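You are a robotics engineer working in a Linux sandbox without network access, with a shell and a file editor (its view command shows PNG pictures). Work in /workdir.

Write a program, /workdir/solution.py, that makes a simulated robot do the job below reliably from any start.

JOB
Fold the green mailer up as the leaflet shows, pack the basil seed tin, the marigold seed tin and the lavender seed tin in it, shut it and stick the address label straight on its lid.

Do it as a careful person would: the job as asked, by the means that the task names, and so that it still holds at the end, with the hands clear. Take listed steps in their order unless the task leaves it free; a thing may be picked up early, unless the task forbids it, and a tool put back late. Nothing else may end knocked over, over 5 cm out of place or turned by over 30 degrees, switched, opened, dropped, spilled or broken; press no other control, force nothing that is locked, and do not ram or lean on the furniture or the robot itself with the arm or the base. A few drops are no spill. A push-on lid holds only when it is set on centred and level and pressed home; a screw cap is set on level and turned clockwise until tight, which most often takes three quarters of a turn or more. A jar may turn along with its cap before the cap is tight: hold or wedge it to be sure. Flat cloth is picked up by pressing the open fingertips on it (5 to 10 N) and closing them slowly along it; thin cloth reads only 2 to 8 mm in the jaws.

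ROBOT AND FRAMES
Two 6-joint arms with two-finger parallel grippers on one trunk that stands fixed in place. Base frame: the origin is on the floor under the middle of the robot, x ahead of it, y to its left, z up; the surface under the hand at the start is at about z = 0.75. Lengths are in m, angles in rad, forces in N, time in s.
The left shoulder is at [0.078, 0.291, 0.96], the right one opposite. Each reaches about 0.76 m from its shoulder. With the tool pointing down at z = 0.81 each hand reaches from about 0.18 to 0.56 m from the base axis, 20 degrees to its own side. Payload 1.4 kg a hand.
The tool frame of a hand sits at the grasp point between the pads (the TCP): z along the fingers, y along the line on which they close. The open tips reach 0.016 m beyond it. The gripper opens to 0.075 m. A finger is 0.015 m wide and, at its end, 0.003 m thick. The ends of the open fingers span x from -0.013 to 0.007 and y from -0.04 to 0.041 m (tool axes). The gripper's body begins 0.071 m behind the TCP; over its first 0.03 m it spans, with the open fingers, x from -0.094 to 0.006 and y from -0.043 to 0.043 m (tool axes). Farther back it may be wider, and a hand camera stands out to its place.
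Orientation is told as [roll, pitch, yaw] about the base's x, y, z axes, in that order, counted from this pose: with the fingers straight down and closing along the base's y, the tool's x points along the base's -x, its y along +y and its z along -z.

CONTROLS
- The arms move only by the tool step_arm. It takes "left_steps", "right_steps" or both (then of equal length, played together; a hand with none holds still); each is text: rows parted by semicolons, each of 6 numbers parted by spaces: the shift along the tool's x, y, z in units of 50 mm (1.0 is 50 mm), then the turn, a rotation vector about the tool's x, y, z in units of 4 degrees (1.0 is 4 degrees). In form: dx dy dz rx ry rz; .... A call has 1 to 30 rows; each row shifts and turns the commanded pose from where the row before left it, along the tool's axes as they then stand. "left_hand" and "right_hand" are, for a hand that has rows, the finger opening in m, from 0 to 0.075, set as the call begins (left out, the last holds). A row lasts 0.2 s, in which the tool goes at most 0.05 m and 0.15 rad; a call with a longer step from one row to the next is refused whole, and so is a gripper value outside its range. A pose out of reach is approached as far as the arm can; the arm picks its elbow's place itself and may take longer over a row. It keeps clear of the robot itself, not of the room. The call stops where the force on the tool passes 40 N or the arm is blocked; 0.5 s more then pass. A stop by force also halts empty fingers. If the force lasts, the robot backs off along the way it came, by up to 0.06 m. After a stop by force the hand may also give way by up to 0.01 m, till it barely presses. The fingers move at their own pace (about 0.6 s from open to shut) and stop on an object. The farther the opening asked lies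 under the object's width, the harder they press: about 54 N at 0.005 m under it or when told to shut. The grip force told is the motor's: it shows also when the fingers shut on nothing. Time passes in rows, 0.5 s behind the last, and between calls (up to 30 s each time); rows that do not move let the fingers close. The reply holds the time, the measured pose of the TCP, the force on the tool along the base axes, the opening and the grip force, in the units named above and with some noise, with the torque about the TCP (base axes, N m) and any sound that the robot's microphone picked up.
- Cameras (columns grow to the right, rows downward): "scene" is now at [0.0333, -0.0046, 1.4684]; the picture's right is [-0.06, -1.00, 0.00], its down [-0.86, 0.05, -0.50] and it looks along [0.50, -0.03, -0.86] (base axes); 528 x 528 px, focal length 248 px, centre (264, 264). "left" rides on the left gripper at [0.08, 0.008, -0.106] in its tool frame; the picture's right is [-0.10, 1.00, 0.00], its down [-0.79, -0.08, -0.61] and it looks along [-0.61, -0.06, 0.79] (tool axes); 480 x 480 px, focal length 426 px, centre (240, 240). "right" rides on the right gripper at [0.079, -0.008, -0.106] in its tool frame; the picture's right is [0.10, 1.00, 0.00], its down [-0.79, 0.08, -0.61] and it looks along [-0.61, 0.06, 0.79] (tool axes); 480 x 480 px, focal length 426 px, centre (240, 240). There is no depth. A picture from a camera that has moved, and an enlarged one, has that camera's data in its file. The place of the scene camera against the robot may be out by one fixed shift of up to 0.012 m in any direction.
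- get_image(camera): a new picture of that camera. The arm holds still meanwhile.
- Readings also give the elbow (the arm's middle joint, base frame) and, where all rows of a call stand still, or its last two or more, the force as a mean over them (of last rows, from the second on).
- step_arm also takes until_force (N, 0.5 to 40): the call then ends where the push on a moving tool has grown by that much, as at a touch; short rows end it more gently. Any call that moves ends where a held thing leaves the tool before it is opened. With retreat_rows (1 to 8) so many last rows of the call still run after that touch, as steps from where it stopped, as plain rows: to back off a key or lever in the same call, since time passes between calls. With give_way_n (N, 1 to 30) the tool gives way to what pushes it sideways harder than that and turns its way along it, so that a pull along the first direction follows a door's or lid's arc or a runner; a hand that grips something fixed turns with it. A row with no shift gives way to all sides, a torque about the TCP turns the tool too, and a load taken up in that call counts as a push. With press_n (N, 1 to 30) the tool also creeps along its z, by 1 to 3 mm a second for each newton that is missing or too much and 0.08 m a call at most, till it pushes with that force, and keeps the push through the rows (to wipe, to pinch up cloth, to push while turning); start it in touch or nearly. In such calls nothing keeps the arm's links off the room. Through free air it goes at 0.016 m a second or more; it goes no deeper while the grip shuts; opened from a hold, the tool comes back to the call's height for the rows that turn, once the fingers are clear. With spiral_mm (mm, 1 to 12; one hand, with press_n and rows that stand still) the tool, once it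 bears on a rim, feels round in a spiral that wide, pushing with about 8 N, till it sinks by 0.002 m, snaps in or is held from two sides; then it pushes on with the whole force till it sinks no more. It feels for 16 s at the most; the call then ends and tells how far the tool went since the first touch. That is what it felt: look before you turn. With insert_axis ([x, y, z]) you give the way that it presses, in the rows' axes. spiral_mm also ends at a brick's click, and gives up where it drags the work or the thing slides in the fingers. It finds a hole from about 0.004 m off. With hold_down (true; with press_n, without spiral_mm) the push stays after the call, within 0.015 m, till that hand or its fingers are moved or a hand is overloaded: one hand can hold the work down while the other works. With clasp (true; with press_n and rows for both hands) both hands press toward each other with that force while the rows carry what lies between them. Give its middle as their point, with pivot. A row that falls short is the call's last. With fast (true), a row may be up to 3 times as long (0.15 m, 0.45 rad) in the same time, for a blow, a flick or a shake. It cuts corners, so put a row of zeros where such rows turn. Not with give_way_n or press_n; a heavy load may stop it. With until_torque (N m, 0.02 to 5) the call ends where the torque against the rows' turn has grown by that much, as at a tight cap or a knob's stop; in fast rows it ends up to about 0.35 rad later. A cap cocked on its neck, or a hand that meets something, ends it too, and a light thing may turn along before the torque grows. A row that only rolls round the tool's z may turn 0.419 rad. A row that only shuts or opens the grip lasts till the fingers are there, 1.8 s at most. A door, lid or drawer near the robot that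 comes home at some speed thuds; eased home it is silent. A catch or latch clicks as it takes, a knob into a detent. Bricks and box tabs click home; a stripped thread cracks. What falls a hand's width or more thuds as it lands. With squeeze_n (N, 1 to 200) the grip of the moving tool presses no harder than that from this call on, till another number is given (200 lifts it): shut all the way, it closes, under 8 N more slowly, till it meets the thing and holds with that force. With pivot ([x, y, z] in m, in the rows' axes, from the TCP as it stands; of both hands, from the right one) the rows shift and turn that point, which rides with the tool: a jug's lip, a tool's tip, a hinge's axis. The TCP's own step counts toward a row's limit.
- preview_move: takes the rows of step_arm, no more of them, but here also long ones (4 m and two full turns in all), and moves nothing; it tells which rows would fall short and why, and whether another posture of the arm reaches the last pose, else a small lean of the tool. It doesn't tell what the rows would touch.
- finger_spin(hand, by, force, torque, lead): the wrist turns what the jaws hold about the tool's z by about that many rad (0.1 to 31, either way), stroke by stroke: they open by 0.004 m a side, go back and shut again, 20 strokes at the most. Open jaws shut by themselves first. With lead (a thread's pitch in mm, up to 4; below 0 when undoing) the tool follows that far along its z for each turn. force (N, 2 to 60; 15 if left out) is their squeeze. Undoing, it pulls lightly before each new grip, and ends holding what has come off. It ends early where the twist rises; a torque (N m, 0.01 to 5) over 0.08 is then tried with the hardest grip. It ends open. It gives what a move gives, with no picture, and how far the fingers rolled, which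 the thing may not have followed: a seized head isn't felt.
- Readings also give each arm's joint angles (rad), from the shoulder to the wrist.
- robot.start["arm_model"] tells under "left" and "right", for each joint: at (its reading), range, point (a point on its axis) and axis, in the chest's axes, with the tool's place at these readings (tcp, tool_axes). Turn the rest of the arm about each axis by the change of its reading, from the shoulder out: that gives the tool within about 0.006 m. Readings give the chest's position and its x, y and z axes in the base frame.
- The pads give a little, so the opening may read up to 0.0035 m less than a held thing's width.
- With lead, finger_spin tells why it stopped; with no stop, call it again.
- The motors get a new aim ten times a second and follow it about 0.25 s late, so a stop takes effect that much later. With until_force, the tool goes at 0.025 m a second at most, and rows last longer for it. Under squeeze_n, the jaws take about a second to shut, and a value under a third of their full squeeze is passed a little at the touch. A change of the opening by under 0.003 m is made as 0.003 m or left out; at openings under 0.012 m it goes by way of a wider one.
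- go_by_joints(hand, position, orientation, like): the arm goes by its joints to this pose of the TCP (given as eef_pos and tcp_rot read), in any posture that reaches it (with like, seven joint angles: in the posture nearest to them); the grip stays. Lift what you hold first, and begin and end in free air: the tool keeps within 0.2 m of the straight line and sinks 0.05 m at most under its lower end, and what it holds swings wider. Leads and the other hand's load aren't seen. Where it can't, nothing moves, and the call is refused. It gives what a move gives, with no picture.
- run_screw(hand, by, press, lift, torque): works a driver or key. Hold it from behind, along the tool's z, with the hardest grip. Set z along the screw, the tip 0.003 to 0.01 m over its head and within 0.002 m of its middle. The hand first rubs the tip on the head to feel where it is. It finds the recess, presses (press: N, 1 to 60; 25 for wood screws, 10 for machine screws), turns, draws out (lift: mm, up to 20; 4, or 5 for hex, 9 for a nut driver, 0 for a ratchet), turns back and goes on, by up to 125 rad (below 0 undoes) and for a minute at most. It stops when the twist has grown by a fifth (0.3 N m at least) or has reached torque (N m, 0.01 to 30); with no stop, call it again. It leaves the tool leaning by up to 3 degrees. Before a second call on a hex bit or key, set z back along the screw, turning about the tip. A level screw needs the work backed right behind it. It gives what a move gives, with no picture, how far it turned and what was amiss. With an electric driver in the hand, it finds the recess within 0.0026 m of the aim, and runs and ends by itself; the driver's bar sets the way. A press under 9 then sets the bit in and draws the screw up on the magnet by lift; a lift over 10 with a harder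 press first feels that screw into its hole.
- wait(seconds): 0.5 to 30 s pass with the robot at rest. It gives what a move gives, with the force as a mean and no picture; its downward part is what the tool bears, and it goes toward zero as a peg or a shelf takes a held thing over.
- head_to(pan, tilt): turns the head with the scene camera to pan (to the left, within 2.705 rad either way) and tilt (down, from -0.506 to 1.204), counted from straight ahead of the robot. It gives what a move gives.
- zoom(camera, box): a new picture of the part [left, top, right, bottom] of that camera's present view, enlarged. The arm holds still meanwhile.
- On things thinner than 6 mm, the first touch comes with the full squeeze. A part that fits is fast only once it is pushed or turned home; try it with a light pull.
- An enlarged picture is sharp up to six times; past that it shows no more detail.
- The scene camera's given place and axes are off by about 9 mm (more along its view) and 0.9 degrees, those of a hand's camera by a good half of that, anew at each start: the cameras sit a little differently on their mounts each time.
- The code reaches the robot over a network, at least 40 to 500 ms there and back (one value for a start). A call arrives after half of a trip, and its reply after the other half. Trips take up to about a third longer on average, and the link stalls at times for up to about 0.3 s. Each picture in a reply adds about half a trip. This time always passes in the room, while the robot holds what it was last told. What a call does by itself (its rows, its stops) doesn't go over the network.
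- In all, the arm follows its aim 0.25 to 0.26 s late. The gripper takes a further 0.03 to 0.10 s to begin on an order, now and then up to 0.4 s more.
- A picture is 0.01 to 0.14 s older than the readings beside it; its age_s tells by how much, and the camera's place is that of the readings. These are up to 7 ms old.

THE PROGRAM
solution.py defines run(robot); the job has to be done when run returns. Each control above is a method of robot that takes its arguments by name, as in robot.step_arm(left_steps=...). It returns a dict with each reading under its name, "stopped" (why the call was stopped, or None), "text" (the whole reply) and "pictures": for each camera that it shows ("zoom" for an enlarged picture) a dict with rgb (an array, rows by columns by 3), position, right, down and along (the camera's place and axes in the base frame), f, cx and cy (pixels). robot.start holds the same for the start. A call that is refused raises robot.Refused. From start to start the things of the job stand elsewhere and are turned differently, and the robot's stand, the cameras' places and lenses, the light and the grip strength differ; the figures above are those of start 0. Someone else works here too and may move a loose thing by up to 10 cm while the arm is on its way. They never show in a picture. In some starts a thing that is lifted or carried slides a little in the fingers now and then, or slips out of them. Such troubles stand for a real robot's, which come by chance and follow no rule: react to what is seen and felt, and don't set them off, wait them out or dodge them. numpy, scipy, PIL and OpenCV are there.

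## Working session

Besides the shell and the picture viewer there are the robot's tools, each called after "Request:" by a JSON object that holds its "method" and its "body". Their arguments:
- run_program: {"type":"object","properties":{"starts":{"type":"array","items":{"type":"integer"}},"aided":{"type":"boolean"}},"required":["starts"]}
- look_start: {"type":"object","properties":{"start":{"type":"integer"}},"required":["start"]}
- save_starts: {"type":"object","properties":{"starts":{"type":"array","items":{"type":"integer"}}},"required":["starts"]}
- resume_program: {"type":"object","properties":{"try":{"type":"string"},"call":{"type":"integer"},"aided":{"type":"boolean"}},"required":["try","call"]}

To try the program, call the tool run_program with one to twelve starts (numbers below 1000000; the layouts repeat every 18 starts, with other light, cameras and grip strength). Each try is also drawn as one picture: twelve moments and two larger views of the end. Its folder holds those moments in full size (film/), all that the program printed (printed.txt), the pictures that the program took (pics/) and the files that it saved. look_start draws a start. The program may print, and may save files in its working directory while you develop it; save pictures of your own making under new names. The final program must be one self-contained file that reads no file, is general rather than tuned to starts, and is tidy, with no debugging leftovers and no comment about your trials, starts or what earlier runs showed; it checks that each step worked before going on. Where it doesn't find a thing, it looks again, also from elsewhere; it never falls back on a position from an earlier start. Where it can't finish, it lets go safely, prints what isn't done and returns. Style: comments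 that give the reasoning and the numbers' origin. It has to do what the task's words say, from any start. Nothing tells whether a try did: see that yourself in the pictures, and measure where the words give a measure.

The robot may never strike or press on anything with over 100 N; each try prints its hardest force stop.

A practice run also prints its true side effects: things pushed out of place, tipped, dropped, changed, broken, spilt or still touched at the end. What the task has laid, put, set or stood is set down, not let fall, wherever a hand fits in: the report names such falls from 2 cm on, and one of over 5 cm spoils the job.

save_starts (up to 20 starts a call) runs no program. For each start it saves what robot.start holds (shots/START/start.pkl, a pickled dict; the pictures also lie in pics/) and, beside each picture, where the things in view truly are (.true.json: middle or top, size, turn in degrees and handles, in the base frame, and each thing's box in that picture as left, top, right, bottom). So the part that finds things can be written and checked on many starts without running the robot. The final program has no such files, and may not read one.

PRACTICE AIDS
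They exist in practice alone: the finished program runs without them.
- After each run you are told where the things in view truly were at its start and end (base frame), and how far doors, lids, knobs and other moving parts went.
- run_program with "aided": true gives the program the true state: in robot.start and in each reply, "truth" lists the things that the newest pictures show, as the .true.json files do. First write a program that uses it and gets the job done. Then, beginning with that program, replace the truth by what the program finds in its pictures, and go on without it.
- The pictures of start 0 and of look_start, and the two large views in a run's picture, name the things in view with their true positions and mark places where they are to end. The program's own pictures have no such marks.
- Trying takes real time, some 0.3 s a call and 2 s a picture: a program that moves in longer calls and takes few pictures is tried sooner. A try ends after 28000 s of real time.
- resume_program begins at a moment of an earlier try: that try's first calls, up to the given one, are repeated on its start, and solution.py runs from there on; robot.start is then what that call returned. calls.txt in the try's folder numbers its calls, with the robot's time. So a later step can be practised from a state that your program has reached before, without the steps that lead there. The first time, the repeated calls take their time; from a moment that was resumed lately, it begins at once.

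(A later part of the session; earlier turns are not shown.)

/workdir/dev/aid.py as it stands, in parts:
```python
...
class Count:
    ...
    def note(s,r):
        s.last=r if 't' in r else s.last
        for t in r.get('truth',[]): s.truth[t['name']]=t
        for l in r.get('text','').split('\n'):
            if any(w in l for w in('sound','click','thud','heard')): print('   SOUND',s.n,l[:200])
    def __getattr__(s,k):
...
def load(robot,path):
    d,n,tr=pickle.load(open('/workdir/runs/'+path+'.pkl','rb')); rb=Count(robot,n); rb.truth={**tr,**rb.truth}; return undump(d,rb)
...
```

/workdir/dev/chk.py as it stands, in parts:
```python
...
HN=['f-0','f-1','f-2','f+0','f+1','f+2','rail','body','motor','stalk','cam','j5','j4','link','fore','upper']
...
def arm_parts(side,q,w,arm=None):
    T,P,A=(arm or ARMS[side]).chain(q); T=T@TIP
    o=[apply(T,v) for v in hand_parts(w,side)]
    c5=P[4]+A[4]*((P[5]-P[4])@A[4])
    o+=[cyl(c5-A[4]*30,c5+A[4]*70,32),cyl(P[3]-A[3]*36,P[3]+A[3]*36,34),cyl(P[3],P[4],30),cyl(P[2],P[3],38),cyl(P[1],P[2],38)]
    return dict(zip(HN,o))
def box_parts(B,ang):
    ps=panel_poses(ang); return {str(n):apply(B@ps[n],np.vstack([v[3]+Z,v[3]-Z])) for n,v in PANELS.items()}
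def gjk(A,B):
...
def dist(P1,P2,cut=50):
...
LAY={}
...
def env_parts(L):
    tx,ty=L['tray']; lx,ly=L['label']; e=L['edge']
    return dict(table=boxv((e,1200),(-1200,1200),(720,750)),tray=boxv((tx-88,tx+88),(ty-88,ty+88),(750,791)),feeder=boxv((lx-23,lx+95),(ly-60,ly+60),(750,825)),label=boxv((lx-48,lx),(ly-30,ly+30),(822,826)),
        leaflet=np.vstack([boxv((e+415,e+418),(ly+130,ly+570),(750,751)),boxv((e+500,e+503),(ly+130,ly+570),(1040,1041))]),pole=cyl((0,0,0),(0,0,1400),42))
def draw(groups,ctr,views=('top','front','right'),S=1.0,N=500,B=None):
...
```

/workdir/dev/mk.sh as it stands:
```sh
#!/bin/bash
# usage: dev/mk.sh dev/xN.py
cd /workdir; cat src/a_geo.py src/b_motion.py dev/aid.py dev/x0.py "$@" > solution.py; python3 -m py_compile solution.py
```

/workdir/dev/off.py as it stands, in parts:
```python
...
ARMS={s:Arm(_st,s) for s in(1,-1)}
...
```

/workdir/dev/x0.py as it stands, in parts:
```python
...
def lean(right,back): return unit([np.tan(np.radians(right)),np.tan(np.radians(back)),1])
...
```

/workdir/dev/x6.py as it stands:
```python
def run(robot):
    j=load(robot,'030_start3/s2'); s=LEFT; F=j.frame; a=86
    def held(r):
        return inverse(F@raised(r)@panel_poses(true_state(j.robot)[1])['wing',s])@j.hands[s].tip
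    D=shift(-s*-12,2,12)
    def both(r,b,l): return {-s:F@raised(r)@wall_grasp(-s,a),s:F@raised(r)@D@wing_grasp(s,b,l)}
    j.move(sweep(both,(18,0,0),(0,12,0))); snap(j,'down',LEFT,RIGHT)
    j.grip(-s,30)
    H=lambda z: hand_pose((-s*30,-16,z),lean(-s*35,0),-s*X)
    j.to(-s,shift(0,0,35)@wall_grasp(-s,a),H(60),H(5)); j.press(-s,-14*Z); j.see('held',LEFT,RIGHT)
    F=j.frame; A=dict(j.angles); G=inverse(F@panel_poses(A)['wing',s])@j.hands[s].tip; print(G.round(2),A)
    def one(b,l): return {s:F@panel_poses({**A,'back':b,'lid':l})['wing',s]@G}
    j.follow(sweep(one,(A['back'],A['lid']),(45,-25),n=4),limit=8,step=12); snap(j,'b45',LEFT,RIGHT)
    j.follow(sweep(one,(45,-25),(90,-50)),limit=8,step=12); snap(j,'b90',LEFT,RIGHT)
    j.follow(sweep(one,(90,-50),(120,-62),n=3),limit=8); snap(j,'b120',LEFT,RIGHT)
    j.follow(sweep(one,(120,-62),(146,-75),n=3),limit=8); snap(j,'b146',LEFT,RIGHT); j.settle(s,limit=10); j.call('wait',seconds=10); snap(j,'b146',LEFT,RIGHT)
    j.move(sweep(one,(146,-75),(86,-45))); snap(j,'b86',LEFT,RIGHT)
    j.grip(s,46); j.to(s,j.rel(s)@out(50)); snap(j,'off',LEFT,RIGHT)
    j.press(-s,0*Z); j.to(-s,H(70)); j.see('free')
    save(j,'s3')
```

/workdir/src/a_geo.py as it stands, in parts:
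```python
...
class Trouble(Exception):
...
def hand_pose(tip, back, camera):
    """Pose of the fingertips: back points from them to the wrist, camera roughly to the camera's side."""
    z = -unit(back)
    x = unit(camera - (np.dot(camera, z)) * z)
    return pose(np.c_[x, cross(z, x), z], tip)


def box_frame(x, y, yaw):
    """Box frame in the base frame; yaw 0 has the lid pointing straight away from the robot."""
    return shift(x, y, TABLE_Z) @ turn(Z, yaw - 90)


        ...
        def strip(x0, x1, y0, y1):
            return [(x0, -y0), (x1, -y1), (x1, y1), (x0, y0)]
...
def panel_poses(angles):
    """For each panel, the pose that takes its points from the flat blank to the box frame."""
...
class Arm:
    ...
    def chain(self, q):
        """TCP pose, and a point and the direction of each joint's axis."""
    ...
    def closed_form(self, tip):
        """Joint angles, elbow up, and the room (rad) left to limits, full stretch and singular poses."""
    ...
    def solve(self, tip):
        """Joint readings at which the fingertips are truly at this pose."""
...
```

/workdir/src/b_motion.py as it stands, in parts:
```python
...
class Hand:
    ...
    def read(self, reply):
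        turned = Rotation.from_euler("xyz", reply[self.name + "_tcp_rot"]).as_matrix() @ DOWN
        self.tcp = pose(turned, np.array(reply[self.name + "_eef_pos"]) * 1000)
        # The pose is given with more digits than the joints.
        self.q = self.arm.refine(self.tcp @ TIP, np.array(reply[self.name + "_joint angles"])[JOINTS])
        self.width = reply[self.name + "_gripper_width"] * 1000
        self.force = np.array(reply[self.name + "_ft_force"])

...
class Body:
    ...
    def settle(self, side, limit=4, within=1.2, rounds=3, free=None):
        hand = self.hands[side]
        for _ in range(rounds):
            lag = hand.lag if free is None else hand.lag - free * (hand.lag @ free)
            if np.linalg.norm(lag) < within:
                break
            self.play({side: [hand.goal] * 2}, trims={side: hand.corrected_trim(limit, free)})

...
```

Request:
{"method": "resume_program", "body": {"try": "runs/030_start3", "call": 66, "aided": true}}

```text
start 3: the program ran to its end; ended at 150 s after 34 calls; force stops 0; side effects: none; picture: runs/032_start3/film.png
truly, at the start (base frame, m): green mailer middle [0.461, -0.066, 0.751], turned -93.0 degrees; basil seed tin middle [0.474, 0.274, 0.782], turned -87.0 degrees; green mailer inside top [0.465, -0.066, 0.752], turned -93.0 degrees; marigold seed tin middle [0.478, 0.198, 0.782], turned -87.0 degrees; lavender seed tin middle [0.55, 0.278, 0.782], turned -87.0 degrees; address label middle [0.524, -0.42, 0.825], turned -90.0 degrees; label feeder middle [0.56, -0.42, 0.787], turned -90.0 degrees; green mailer right inner wall middle [0.453, -0.231, 0.751], turned to 0.0 degrees (shut 90.0, open 0.0); green mailer right front ear middle [0.379, -0.168, 0.751],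 turned to -0.0 degrees (shut 90.0, open 0.0); green mailer right wall top middle [0.454, -0.204, 0.751], turned to 0.0 degrees (shut 90.0, open 0.0); seed tin tray middle [0.514, 0.238, 0.765], turned -87.0 degrees; green mailer right outer wall middle [0.455, -0.177, 0.751], turned to -0.0 degrees (shut 90.0, open 0.0); tomato seed tin middle [0.554, 0.202, 0.782], turned -87.0 degrees; green mailer right back ear middle [0.532, -0.176, 0.751], turned to 0.0 degrees (shut 90.0, open 0.0)
truly, at the end (base frame, m): green mailer middle [0.347, -0.141, 0.751], turned -72.0 degrees; basil seed tin middle [0.474, 0.274, 0.782], turned -87.0 degrees; green mailer inside top [0.351, -0.139, 0.752], turned -72.0 degrees; address label middle [0.524, -0.42, 0.825], turned -90.0 degrees; green mailer front wall middle [0.294, -0.157, 0.776], turned to 86.0 degrees (shut 90.0, open 0.0); green mailer right front ear middle [0.325, -0.259, 0.774], turned to -4.5 degrees (shut 90.0, open 0.0); green mailer left lid wing middle [0.446, -0.011, 0.819], turned to 27.5 degrees (shut 90.0, open 0.0); green mailer right outer wall middle [0.38, -0.246, 0.751], turned to 0.3 degrees (shut 90.0, open 0.0); green mailer back wall middle [0.415, -0.119, 0.768], turned to 42.4 degrees (shut 90.0, open 0.0); green mailer right back ear middle [0.446, -0.221, 0.767], turned to 0.0 degrees (shut 90.0, open 0.0); green mailer right wall top middle [0.389, -0.272, 0.751], turned to -0.0 degrees (shut 90.0, open 0.0); green mailer left back ear middle [0.382, -0.018, 0.767], turned to 0.1 degrees (shut 90.0, open 0.0); green mailer right inner wall middle [0.397, -0.298, 0.751], turned to -0.0 degrees (shut 90.0, open 0.0); green mailer lid middle [0.476, -0.1, 0.811], turned to -12.6 degrees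 (shut 90.0, open 0.0); green mailer left front ear middle [0.26, -0.056, 0.774], turned to -4.5 degrees (shut 90.0, open 0.0); green mailer right lid wing middle [0.507, -0.19, 0.812], turned to 0.0 degrees (shut 90.0, open 0.0)
truly, parts that move: green mailer right inner wall turns from 90 (shut) to 0 (open) degrees: 0 at the start, 0 to 0 on the way, -0 at the end; green mailer right front ear turns from 90 (shut) to 0 (open) degrees: -0 at the start, -4.5 to -0 on the way, -4.5 at the end; green mailer right wall top turns from 90 (shut) to 0 (open) degrees: 0 at the start, 0 to 0 on the way, -0 at the end; green mailer right outer wall turns from 90 (shut) to 0 (open) degrees: -0 at the start, -0 to 0.3 on the way, 0.3 at the end; green mailer right back ear turns from 90 (shut) to 0 (open) degrees: 0 at the start, 0 to 0 on the way, 0 at the end; green mailer left lid wing turns from 90 (shut) to 0 (open) degrees: 50.8 at the start, 27.5 to 51.7 on the way, 27.5 at the end; green mailer front wall turns from 90 (shut) to 0 (open) degrees: 81.2 at the start, 81.2 to 87.4 on the way, 86 at the end; green mailer left back ear turns from 90 (shut) to 0 (open) degrees: 0.1 at the start, 0.1 to 0.1 on the way, 0.1 at the end
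down L p=[-99 144  36] lag=[3 6 4] rot=2 F=[ 2  2 -2] w=1.1 R p=[ 49 -61  27] lag=[1 6 1] rot=2 F=[1 0 6] w=1.4 | Rfe=-4 back=3 front=87 Lfe=-4 lid=8 Lw=50 tuck=4 | box [-2 -3  1] yaw 17 tilt 0
held L p=[-97 146  37] lag=[1 4 4] rot=1 F=[2 3 0] w=1.1 R p=[ 31 -22   2] lag=[-1  6  3] rot=1 F=[ 1 -2 18] w=29.5 | Rfe=-4 back=3 front=86 Lfe=-4 lid=8 Lw=50 tuck=4 | box [ 0 -1  1] yaw 17 tilt 0
[[  -0.19   -0.      0.98 -108.21]
 [  -0.98    0.01   -0.19  152.44]
 [  -0.01   -1.     -0.      1.57]
 [   0.      0.      0.      1.  ]] {('inner', 1): -0.0, ('front ear', 1): -4.5, ('top', 1): -0.0, ('outer', 1): 0.0, ('back ear', 1): 0.0, 'back': 3.4, 'front': 86.0, ('outer', -1): 0.1, ('back ear', -1): 0.1, ('front ear', -1): -4.5, ('top', -1): -0.0, ('inner', -1): -0.0, 'lid': 7.8, ('wing', -1): 49.9, 'tuck': 3.5}
b45 L p=[-98 131  70] lag=[ 1 -5  5] rot=2 F=[ 4  3 -4] w=1.1 R p=[ 30 -21   3] lag=[0 6 3] rot=1 F=[ 0 -2 18] w=29.5 | Rfe=-4 back=32 front=86 Lfe=-4 lid=-10 Lw=51 tuck=4 | box [ 0 -1  1] yaw 17 tilt 0
b90 L p=[-100   81  103] lag=[ 3 -6 -2] rot=1 F=[ 3  4 -5] w=1.1 R p=[ 29 -23   2] lag=[1 7 3] rot=2 F=[-1 -2 18] w=29.5 | Rfe=-4 back=73 front=86 Lfe=-4 lid=-32 Lw=49 tuck=4 | box [-2 -4  1] yaw 19 tilt 0
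b120 L p=[-97  45 108] lag=[  0 -11 -10] rot=3 F=[-7  3  8] w=1.1 R p=[ 29 -23   2] lag=[1 8 3] rot=2 F=[-1 -2 18] w=29.5 | Rfe=-4 back=89 front=86 Lfe=-4 lid=-27 Lw=48 tuck=4 | box [-2 -4  1] yaw 19 tilt 0
b146 L p=[-97  35 108] lag=[  0 -29 -25] rot=1 F=[-5  1  8] w=1.1 R p=[ 29 -23   2] lag=[1 7 3] rot=2 F=[ 1 -2 19] w=29.5 | Rfe=-4 back=89 front=86 Lfe=-4 lid=-17 Lw=49 tuck=4 | box [-2 -4  1] yaw 19 tilt 0
b146 L p=[-97  35 108] lag=[  0 -30 -25] rot=2 F=[-5  1  8] w=1.1 R p=[ 29 -23   2] lag=[1 7 3] rot=2 F=[ 0 -3 19] w=29.5 | Rfe=-4 back=88 front=86 Lfe=-4 lid=-15 Lw=49 tuck=4 | box [-2 -4  1] yaw 19 tilt 0
b86 L p=[-101  101   96] lag=[  4 -23   5] rot=6 F=[-1  0 -3] w=1.1 R p=[ 29 -21   2] lag=[1 6 3] rot=1 F=[ 1 -1 18] w=29.5 | Rfe=-4 back=62 front=86 Lfe=-4 lid=-25 Lw=52 tuck=4 | box [-2 -2  1] yaw 18 tilt 0
off L p=[-121   85  145] lag=[ -8 -24 -10] rot=5 F=[1 1 0] w=45.7 R p=[ 29 -21   2] lag=[1 6 3] rot=1 F=[ 1 -3 20] w=29.5 | Rfe=-4 back=42 front=86 Lfe=-4 lid=-14 Lw=28 tuck=4 | box [-2 -2  1] yaw 18 tilt 0
free | Rfe=-4 back=42 front=86 Lfe=-4 lid=-13 Lw=28 tuck=4 | box [-2 -2  1] yaw 18 tilt 0
SAVED s3 call 100 t=150
```

View /workdir/runs/032_start3/film.png

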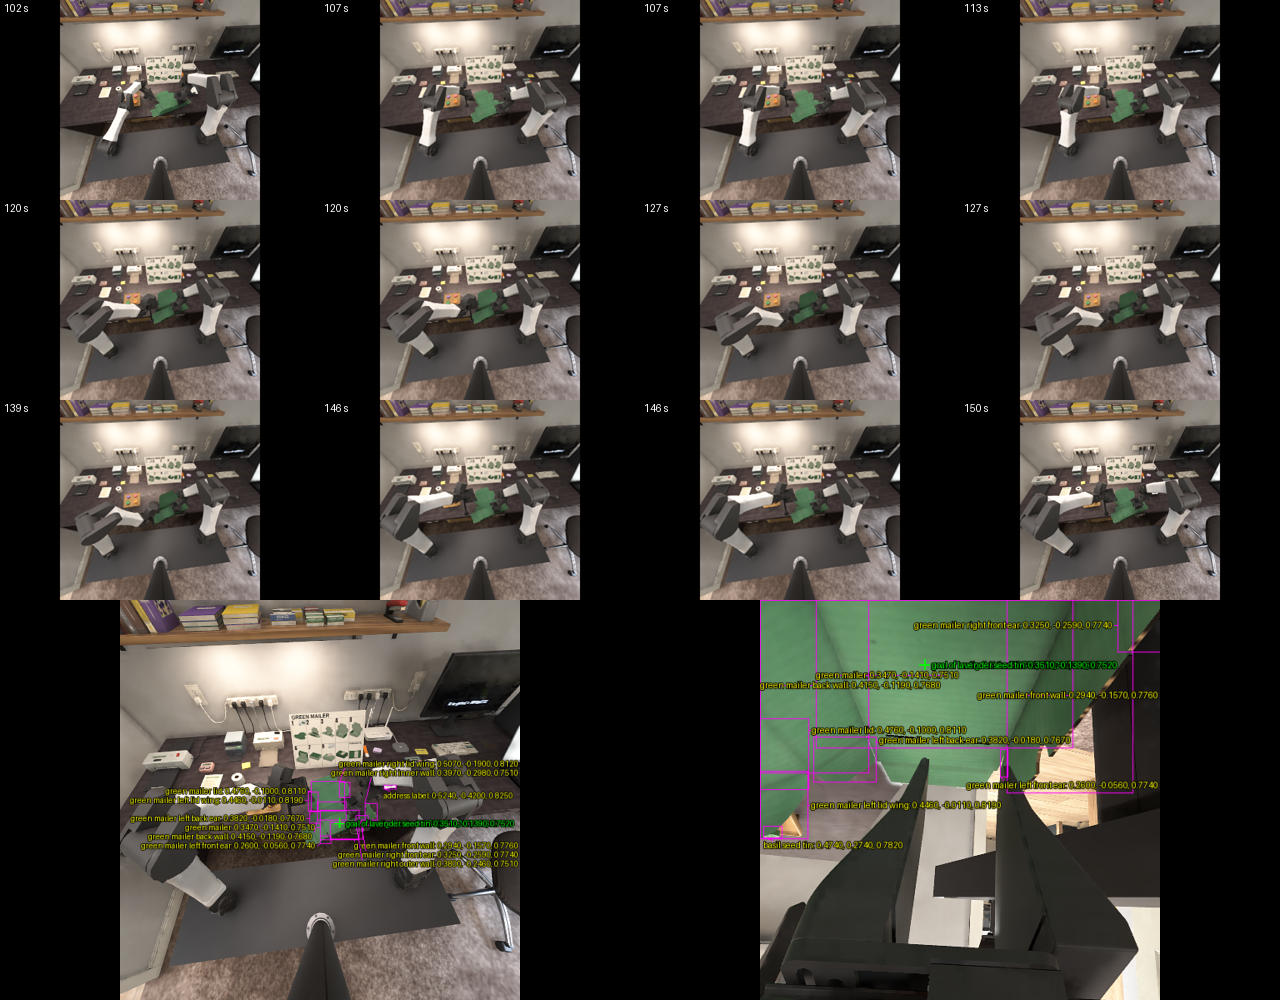

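```bash
cd /workdir && cut -c1-220 runs/032_start3/calls.txt | tail -36; ls runs/032_start3/film
```

```text
65 101.7 s zoom
66 102.0 s get_image
67 105.4 s step_arm
68 105.6 s zoom
69 107.1 s step_arm
70 110.4 s step_arm
71 112.1 s step_arm
72 112.2 s zoom
73 113.4 s step_arm
74 114.5 s step_arm
75 114.6 s zoom
76 115.8 s step_arm
77 116.9 s step_arm
78 117.9 s step_arm
79 118.1 s zoom
80 119.3 s step_arm
81 120.3 s step_arm
82 121.4 s step_arm
83 121.5 s zoom
84 122.5 s step_arm
85 123.6 s step_arm
86 124.7 s step_arm
87 124.8 s zoom
88 126.0 s step_arm
89 127.1 s step_arm
90 128.1 s step_arm
91 138.8 s wait
92 138.9 s zoom
93 142.3 s step_arm
94 142.5 s zoom
95 144.3 s step_arm
96 146.2 s step_arm
97 146.3 s zoom
98 148.1 s step_arm
99 150.2 s step_arm
100 150.3 s zoom
00_102s.png
01_107s.png
02_107s.png
03_113s.png
04_120s.png
05_120s.png
06_127s.png
07_127s.png
08_139s.png
09_146s.png
10_146s.png
11_150s.png
```

```bash
cd /workdir && cat > /tmp/w3.py <<'E'
exec(open('/workdir/dev/off.py').read())
from chk import hand_parts,HN,box_parts,env_parts
F=box_frame(350,-141,17); s=-1
G=np.array([[-.19,0,.98,-108.2],[-.98,.01,-.19,152.4],[-.01,-1,0,1.57],[0,0,0,1]]); G[:3,:3]=Rotation.from_matrix(G[:3,:3]).as_matrix()
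print(ARMS[s].range.T)
qr=ARMS[1].solve(F@hand_pose((30,-16,5),lean(35,0),X)); R=arm_parts(1,qr,30)
for b,l in((3,8),(45,-25),(90,-50),(105,-56),(120,-62),(146,-75)):
    A={'front':86,'back':b,'lid':l,('wing',s):50}
    T=F@panel_poses(A)['wing',s]@G; q,room=ARMS[s].closed_form(T); P=arm_parts(s,q,2)
    B=box_parts(F,A); B.pop("('wing', -1)")
    hand={k:v for k,v in P.items() if k in('body','rail','cam','stalk','motor')}
    print(b,l,q,round(room,2),'card',dist(P,B),'env',dist(P,env_parts(LAY[3])),'R',dist(P,R),'self',dist(hand,{k:P[k] for k in('fore','upper','j4','link')}),'R-card',dist({k:v for k,v in R.items() if k[0]!='f' or k[-1]!='0'},{k:v for k,v in B.items() if k!='floor'}))
cv2.imwrite('/workdir/view/a.png',draw([(P,(200,100,100)),(R,(100,100,200)),(box_parts(F,A),(100,200,100))],F[:3,3]+(0,50,80),S=.7,B=F))
E
python3 /tmp/w3.py
```

```text
[[-2.58 -1.54  0.03 -1.54  0.03 -2.06]
 [ 3.02  2.06  3.05  1.54  3.11  2.06]]
3 8 [0.42 0.84 1.56 0.29 1.04 0.69] 0.79 card (28.6, 'f+0', 'lid') env (25.4, 'f-0', 'table') R (50, None, None) self (3.3, 'motor', 'link') R-card (5.0, 'f+2', 'front')
45 -25 [0.48 0.63 1.76 0.19 1.17 0.7 ] 0.92 card (28.6, 'f+0', 'lid') env (50, None, None) R (50, None, None) self (5.4, 'motor', 'link') R-card (5.0, 'f+2', 'front')
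90 -50 [ 0.69  0.34  2.13 -0.13  1.5   0.68] 0.93 card (28.6, 'f-0', 'lid') env (50, None, None) R (50, None, None) self (8.2, 'motor', 'link') R-card (5.0, 'f+2', 'front')
105 -56 [ 0.8   0.29  2.26 -0.28  1.68  0.66] 0.79 card (28.6, 'f-0', 'lid') env (50, None, None) R (50, None, None) self (7.7, 'motor', 'link') R-card (5.0, 'f+2', 'front')
120 -62 [ 0.92  0.27  2.37 -0.45  1.86  0.61] 0.68 card (28.6, 'f-0', 'lid') env (50, None, None) R (50, None, None) self (6.6, 'motor', 'link') R-card (5.0, 'f+2', 'front')
146 -75 [ 1.09  0.38  2.49 -0.77  2.12  0.52] 0.57 card (28.6, 'f-0', 'lid') env (50, None, None) R (50, None, None) self (2.9, 'motor', 'link') R-card (0.0, 'f-2', 'lid')
```

View /workdir/runs/032_start3/m0.png

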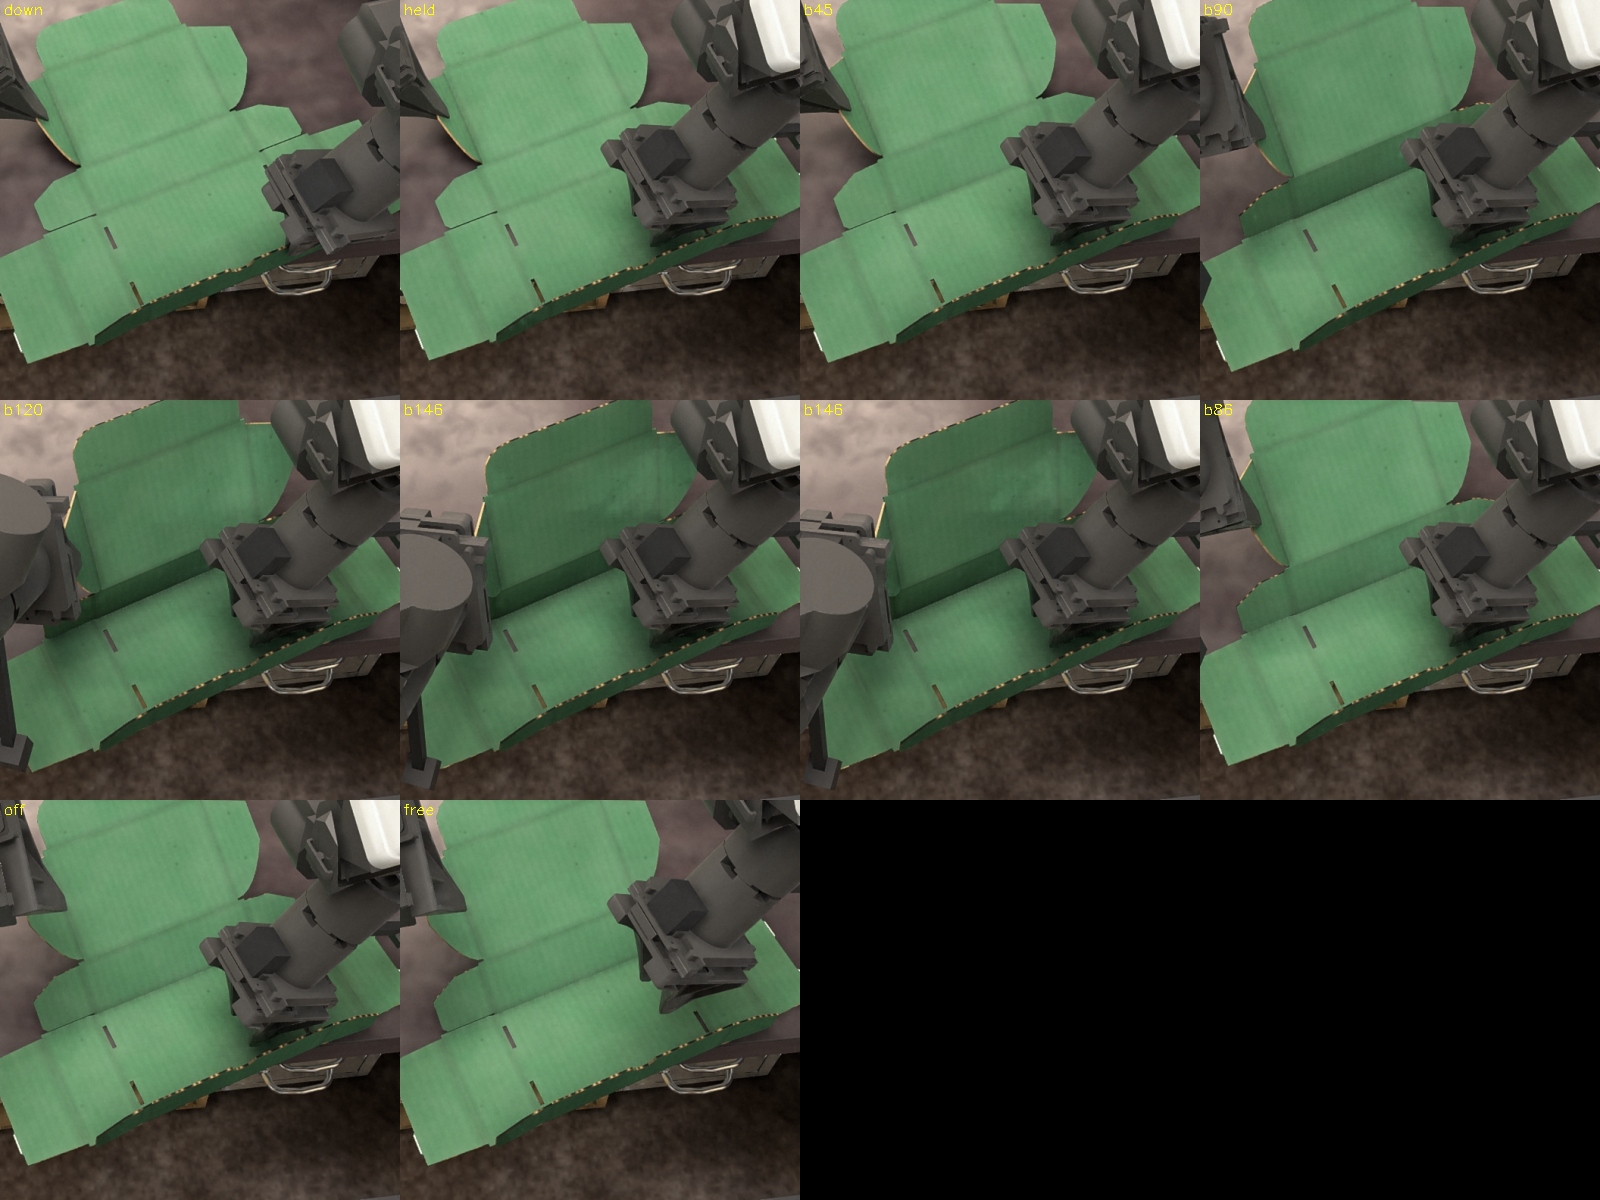

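```bash
cd /workdir && python3 - <<'E'
import re
s=open('dev/aid.py').read()
s=s.replace("""            if any(w in l for w in('sound','click','thud','heard')): print('   SOUND',s.n,l[:200])""","""            if s.n and l.strip() and not l.startswith(('t:','left_','right_','chest','head pan','zoom','truth')): print('   SAYS',s.n,l[:260])""")
open('dev/aid.py','w').write(s)
s=open('dev/x6.py').read()
s=s[:s.index("j.settle(s,limit=10)")]+"print(j.robot.last['text'],j.hands[s].trim,j.hands[s].q,j.hands[s].goal)\n"
open('dev/x7.py','w').write(s)
E
dev/mk.sh dev/x7.py
```

```text
(no output)
```

Request:
{"method": "resume_program", "body": {"try": "runs/030_start3", "call": 66, "aided": true}}

```text
start 3: the program ran to its end; ended at 125 s after 21 calls; force stops 0; side effects: sp mailer is still touched; sp mailer left dust is still touched; picture: runs/033_start3/film.png
truly, at the start (base frame, m): green mailer middle [0.461, -0.066, 0.751], turned -93.0 degrees; basil seed tin middle [0.474, 0.274, 0.782], turned -87.0 degrees; green mailer inside top [0.465, -0.066, 0.752], turned -93.0 degrees; marigold seed tin middle [0.478, 0.198, 0.782], turned -87.0 degrees; lavender seed tin middle [0.55, 0.278, 0.782], turned -87.0 degrees; address label middle [0.524, -0.42, 0.825], turned -90.0 degrees; label feeder middle [0.56, -0.42, 0.787], turned -90.0 degrees; green mailer right inner wall middle [0.453, -0.231, 0.751], turned to 0.0 degrees (shut 90.0, open 0.0); green mailer right front ear middle [0.379, -0.168, 0.751], turned to -0.0 degrees (shut 90.0, open 0.0); green mailer right wall top middle [0.454, -0.204, 0.751], turned to 0.0 degrees (shut 90.0, open 0.0); seed tin tray middle [0.514, 0.238, 0.765], turned -87.0 degrees; green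 mailer right outer wall middle [0.455, -0.177, 0.751], turned to -0.0 degrees (shut 90.0, open 0.0); tomato seed tin middle [0.554, 0.202, 0.782], turned -87.0 degrees; green mailer right back ear middle [0.532, -0.176, 0.751], turned to 0.0 degrees (shut 90.0, open 0.0)
truly, at the end (base frame, m): green mailer middle [0.345, -0.141, 0.751], turned -71.0 degrees; basil seed tin middle [0.474, 0.274, 0.782], turned -87.0 degrees; green mailer inside top [0.349, -0.14, 0.752], turned -71.0 degrees; marigold seed tin middle [0.478, 0.198, 0.782], turned -87.0 degrees; lavender seed tin middle [0.55, 0.278, 0.782], turned -87.0 degrees; green mailer left lid wing middle [0.371, -0.037, 0.857], turned to 48.2 degrees (shut 90.0, open 0.0); green mailer front wall middle [0.293, -0.159, 0.776], turned to 86.0 degrees (shut 90.0, open 0.0); green mailer right outer wall middle [0.381, -0.246, 0.751], turned to 0.1 degrees (shut 90.0, open 0.0); green mailer back wall middle [0.396, -0.124, 0.776], turned to 89.3 degrees (shut 90.0, open 0.0); green mailer right front ear middle [0.325, -0.26, 0.774], turned to -4.5 degrees (shut 90.0, open 0.0); green mailer left back ear middle [0.362, -0.023, 0.774], turned to 0.1 degrees (shut 90.0, open 0.0); green mailer right back ear middle [0.43, -0.225, 0.774], turned to 0.0 degrees (shut 90.0, open 0.0); green mailer right wall top middle [0.389, -0.272, 0.751], turned to -0.0 degrees (shut 90.0, open 0.0); green mailer lid middle [0.412, -0.118, 0.851], turned to -17.5 degrees (shut 90.0, open 0.0); green mailer left outer wall middle [0.309, -0.036, 0.751], turned to 0.1 degrees (shut 90.0, open 0.0); green mailer left wall top middle [0.3, -0.01, 0.751], turned to -0.0 degrees (shut 90.0, open 0.0)
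truly, parts that move: green mailer right inner wall turns from 90 (shut) to 0 (open) degrees: 0 at the start, 0 to 0 on the way, -0 at the end; green mailer right front ear turns from 90 (shut) to 0 (open) degrees: -0 at the start, -4.5 to -0 on the way, -4.5 at the end; green mailer right wall top turns from 90 (shut) to 0 (open) degrees: 0 at the start, 0 to 0 on the way, -0 at the end; green mailer right outer wall turns from 90 (shut) to 0 (open) degrees: -0 at the start, -0 to 0.1 on the way, 0.1 at the end; green mailer right back ear turns from 90 (shut) to 0 (open) degrees: 0 at the start, 0 to 0 on the way, 0 at the end; green mailer left lid wing turns from 90 (shut) to 0 (open) degrees: 50.8 at the start, 48.2 to 50.8 on the way, 48.2 at the end; green mailer front wall turns from 90 (shut) to 0 (open) degrees: 81.2 at the start, 81.2 to 87.4 on the way, 86 at the end; green mailer left back ear turns from 90 (shut) to 0 (open) degrees: 0.1 at the start, 0.1 to 0.1 on the way, 0.1 at the end
 tuck=4 | box [-2 -4  1] yaw 19 tilt 0
   SAYS 80 left joints allow a turn about the tool's z of: [2.793, -1.396]
   SAYS 81 left joints allow a turn about the tool's z of: [2.793, -1.396]
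   SAYS 82 left joints allow a turn about the tool's z of: [2.793, 0.0]
   SAYS 83 5.62 times; it has an f, cx and cy of its own
b120 L p=[-97  44 108] lag=[  0 -10 -10] rot=3 F=[-6  4  8] w=1.1 R p=[ 29 -22   2] lag=[1 7 3] rot=1 F=[ 0 -1 19] w=29.5 | Rfe=-4 back=90 front=86 Lfe=-4 lid=-28 Lw=48 tuck=4 | box [-2 -4  1] yaw 19 tilt 0
   SAYS 84 left hand out of reach, approached as far as the arm can: row 1 (row 1: the arm would meet the robot's body; short by 0.008 m and 0.0 rad)
   SAYS 84 left joints allow a turn about the tool's z of: [2.793, 0.0]
   SAYS 85 left joints allow a turn about the tool's z of: [2.618, 0.0]
   SAYS 86 left hand out of reach, approached as far as the arm can: row 2 (row 2: the arm would meet the robot's body; short by 0.004 m and 0.035 rad)
   SAYS 86 left joints allow a turn about the tool's z of: [2.618, 0.0]
   SAYS 87 5.62 times; it has an f, cx and cy of its own
b146 L p=[-97  35 108] lag=[  0 -30 -25] rot=1 F=[-3  2  9] w=1.1 R p=[ 29 -22   2] lag=[1 7 3] rot=1 F=[ 1 -2 19] w=29.5 | Rfe=-4 back=89 front=86 Lfe=-4 lid=-18 Lw=48 tuck=4 | box [-2 -4  1] yaw 19 tilt 0
t: 125.2
left_eef_pos: [0.3366, -0.0405, 0.8825]
left_tcp_rot: [-0.677, -1.099, 0.237]
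left_ft_force: [0.6, 3.8, 9.1]
left_wrist_torque: [0.59, 0.08, -0.1]
left_gripper_width: 0.0011
left_grip_force: 54.5
left_joint angles: [1.025, 0.271, 0.0, 2.484, -0.77, 2.061, 0.513]
left_elbow: [0.1071, 0.223, 1.2141]
left hand out of reach, approached as far as the arm can: row 2 (row 2: the arm would meet the robot's body; short by 0.004 m and 0.035 rad)
right_eef_pos: [0.3399, -0.1826, 0.7673]
right_tcp_rot: [0.037, -0.633, 1.806]
right_ft_force: [-1.4, -1.8, 18.7]
right_wrist_torque: [0.13, -0.22, 0.05]
right_gripper_width: 0.0295
right_grip_force: 0.0
right_joint angles: [0.19, 0.499, 0.0, 2.168, 0.553, 0.941, -1.655]
right_elbow: [0.204, -0.2721, 1.192]
left joints allow a turn about the tool's z of: [2.618, 0.0]
chest position: [-0.0004, 0.0002, 0.9599]
chest axes: [[1.0, 0.0, 0.0003], [0.0, 1.0, -0.0002], [-0.0003, 0.0002, 1.0]]
head pan, tilt: [-0.106, 0.995] [ 0.02481463  0.01611279  0.01235972 -0.01311651 -0.00288266  0.01865505] [ 1.02355335  0.26972497  2.4831271  -0.76910089  2.05996514  0.51251805] [ 1.11678819  0.34897991  2.52721298 -0.87036815  2.13613517  0.54738576]
```

```bash
cd /workdir && cat > /tmp/w4.py <<'E'
exec(open('/workdir/dev/off.py').read())
from chk import hand_parts,HN,box_parts,env_parts,gjk
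ql=np.array([1.025,.271,2.484,-.77,2.061,.513]); qr=np.array([.19,.499,2.168,.553,.941,-1.655])
L=arm_parts(-1,ql,2); R=arm_parts(1,qr,30); pole=env_parts(LAY[3])['pole']
for k,v in L.items(): print(k,v.mean(0).round(),'pole',round(gjk(v,pole)),'R',dist({k:v},R,300),'own',[(n,round(gjk(v,L[n]))) for n in('upper','fore','link','j4')])
print(ARMS[-1].chain(ql)[1].round())
cv2.imwrite('/workdir/view/a.png',draw([(L,(200,100,100)),(R,(100,100,200)),({'p':pole},(100,200,100))],np.array([200,0,950]),S=.6))
E
python3 /tmp/w4.py; grep -l "robot's body" runs/*/printed.txt
```

```text
f-0 [339. -44. 887.] pole 278 R (78.9, 'f-0', 'f-2') own [('upper', 374), ('fore', 207), ('link', 140), ('j4', 183)]
f-1 [321. -34. 908.] pole 253 R (95.2, 'f-1', 'f-2') own [('upper', 349), ('fore', 177), ('link', 111), ('j4', 154)]
f-2 [307. -25. 936.] pole 230 R (106.7, 'f-2', 'f+2') own [('upper', 325), ('fore', 149), ('link', 86), ('j4', 130)]
f+0 [341. -38. 886.] pole 280 R (82.2, 'f+0', 'f-2') own [('upper', 372), ('fore', 206), ('link', 141), ('j4', 181)]
f+1 [326. -22. 904.] pole 258 R (101.2, 'f+1', 'f-2') own [('upper', 343), ('fore', 174), ('link', 112), ('j4', 150)]
f+2 [316.  -4. 929.] pole 237 R (120.0, 'f+2', 'f-2') own [('upper', 317), ('fore', 145), ('link', 86), ('j4', 124)]
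rail [299.  -5. 946.] pole 214 R (107.1, 'rail', 'f+2') own [('upper', 299), ('fore', 131), ('link', 72), ('j4', 109)]
body [287.   1. 951.] pole 201 R (118.0, 'body', 'f+2') own [('upper', 285), ('fore', 116), ('link', 57), ('j4', 94)]
motor [259.  16. 963.] pole 175 R (154.4, 'motor', 'f+2') own [('upper', 240), ('fore', 69), ('link', 4), ('j4', 47)]
stalk [227.  17. 895.] pole 148 R (169.8, 'stalk', 'f+2') own [('upper', 264), ('fore', 108), ('link', 46), ('j4', 80)]
cam [203.  11. 845.] pole 127 R (157.9, 'cam', 'f+2') own [('upper', 263), ('fore', 159), ('link', 123), ('j4', 129)]
j5 [223.  31. 998.] pole 140 R (197.7, 'j5', 'f+2') own [('upper', 198), ('fore', 25), ('link', 0), ('j4', 8)]
j4 [ 184.   96. 1010.] pole 125 R (267.0, 'j4', 'rail') own [('upper', 125), ('fore', 0), ('link', 0), ('j4', 0)]
link [ 205.   60. 1013.] pole 133 R (217.1, 'link', 'rail') own [('upper', 149), ('fore', 0), ('link', 0), ('j4', 0)]
fore [ 145.  159. 1112.] pole 125 R (287.4, 'fore', 'rail') own [('upper', 0), ('fore', 0), ('link', 0), ('j4', 0)]
upper [  89.  253. 1087.] pole 168 R (300, None, None) own [('upper', 0), ('fore', 0), ('link', 149), ('j4', 125)]
[[  60.  300.  919.]
 [  70.  283.  960.]
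 [ 107.  222. 1214.]
 [ 184.   96. 1010.]
 [ 227.   25. 1016.]
 [ 248.   22.  968.]]
runs/033_start3/printed.txt
```

View /workdir/view/a.png

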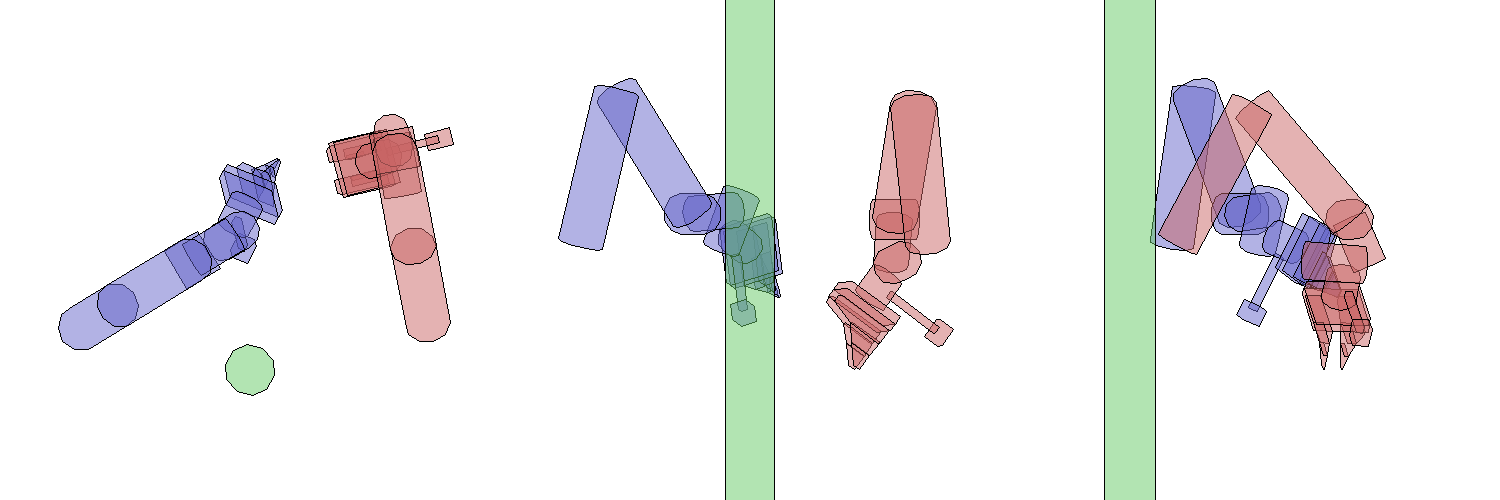

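View /workdir/runs/033_start3/film/11_125s.png

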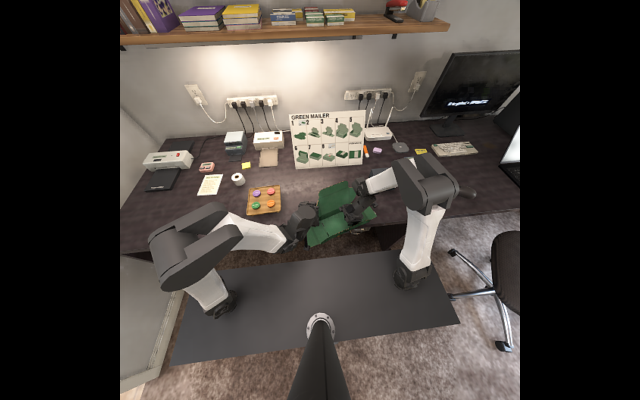

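```bash
cd /workdir && python3 - <<'E'
import cv2,json,numpy as np
outs=[]
for s in(3,17):
    im=cv2.imread(f'shots/{s}/pics/000_scene.png'); c=json.load(open(f'shots/{s}/pics/000_scene.json')); print(c)
    c=c.get('camera',c)
    xs=np.arange(400,-250,-1.); ys=np.arange(500,-500,-1.)
    P=np.stack(np.broadcast_arrays(xs[:,None],ys[None],893.),-1)/1000-np.array(c['position'])
    z=P@c['along']; u=c['cx']+c['f']*(P@c['right'])/z; v=c['cy']+c['f']*(P@c['down'])/z
    o=cv2.remap(im,u.astype('f'),v.astype('f'),cv2.INTER_LINEAR); o=cv2.convertScaleAbs(o,alpha=1.6)
    for x in range(-200,400,100): cv2.line(o,(0,400-x),(30,400-x),(0,255,255)); cv2.putText(o,str(x),(32,404-x),0,.4,(0,255,255))
    for y in(300,-300): cv2.circle(o,(500-y,340),3,(0,0,255),-1)
    outs.append(o)
cv2.imwrite('view/a.png',np.vstack(outs))
E
```

```text
{'position': [0.037, -0.0089, 1.4724], 'right': [-0.1071, -0.9942, 0.0], 'down': [-0.834, 0.0899, -0.5443], 'along': [0.5412, -0.0583, -0.8389], 'f': 210.2, 'cx': 264.0, 'cy': 264.0, 'age_s': 0.049}
{'position': [0.0219, -0.0104, 1.4597], 'right': [-0.1508, -0.9886, 0.0], 'down': [-0.9067, 0.1383, -0.3984], 'along': [0.3938, -0.0601, -0.9172], 'f': 210.2, 'cx': 264.0, 'cy': 264.0, 'age_s': 0.069}
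```

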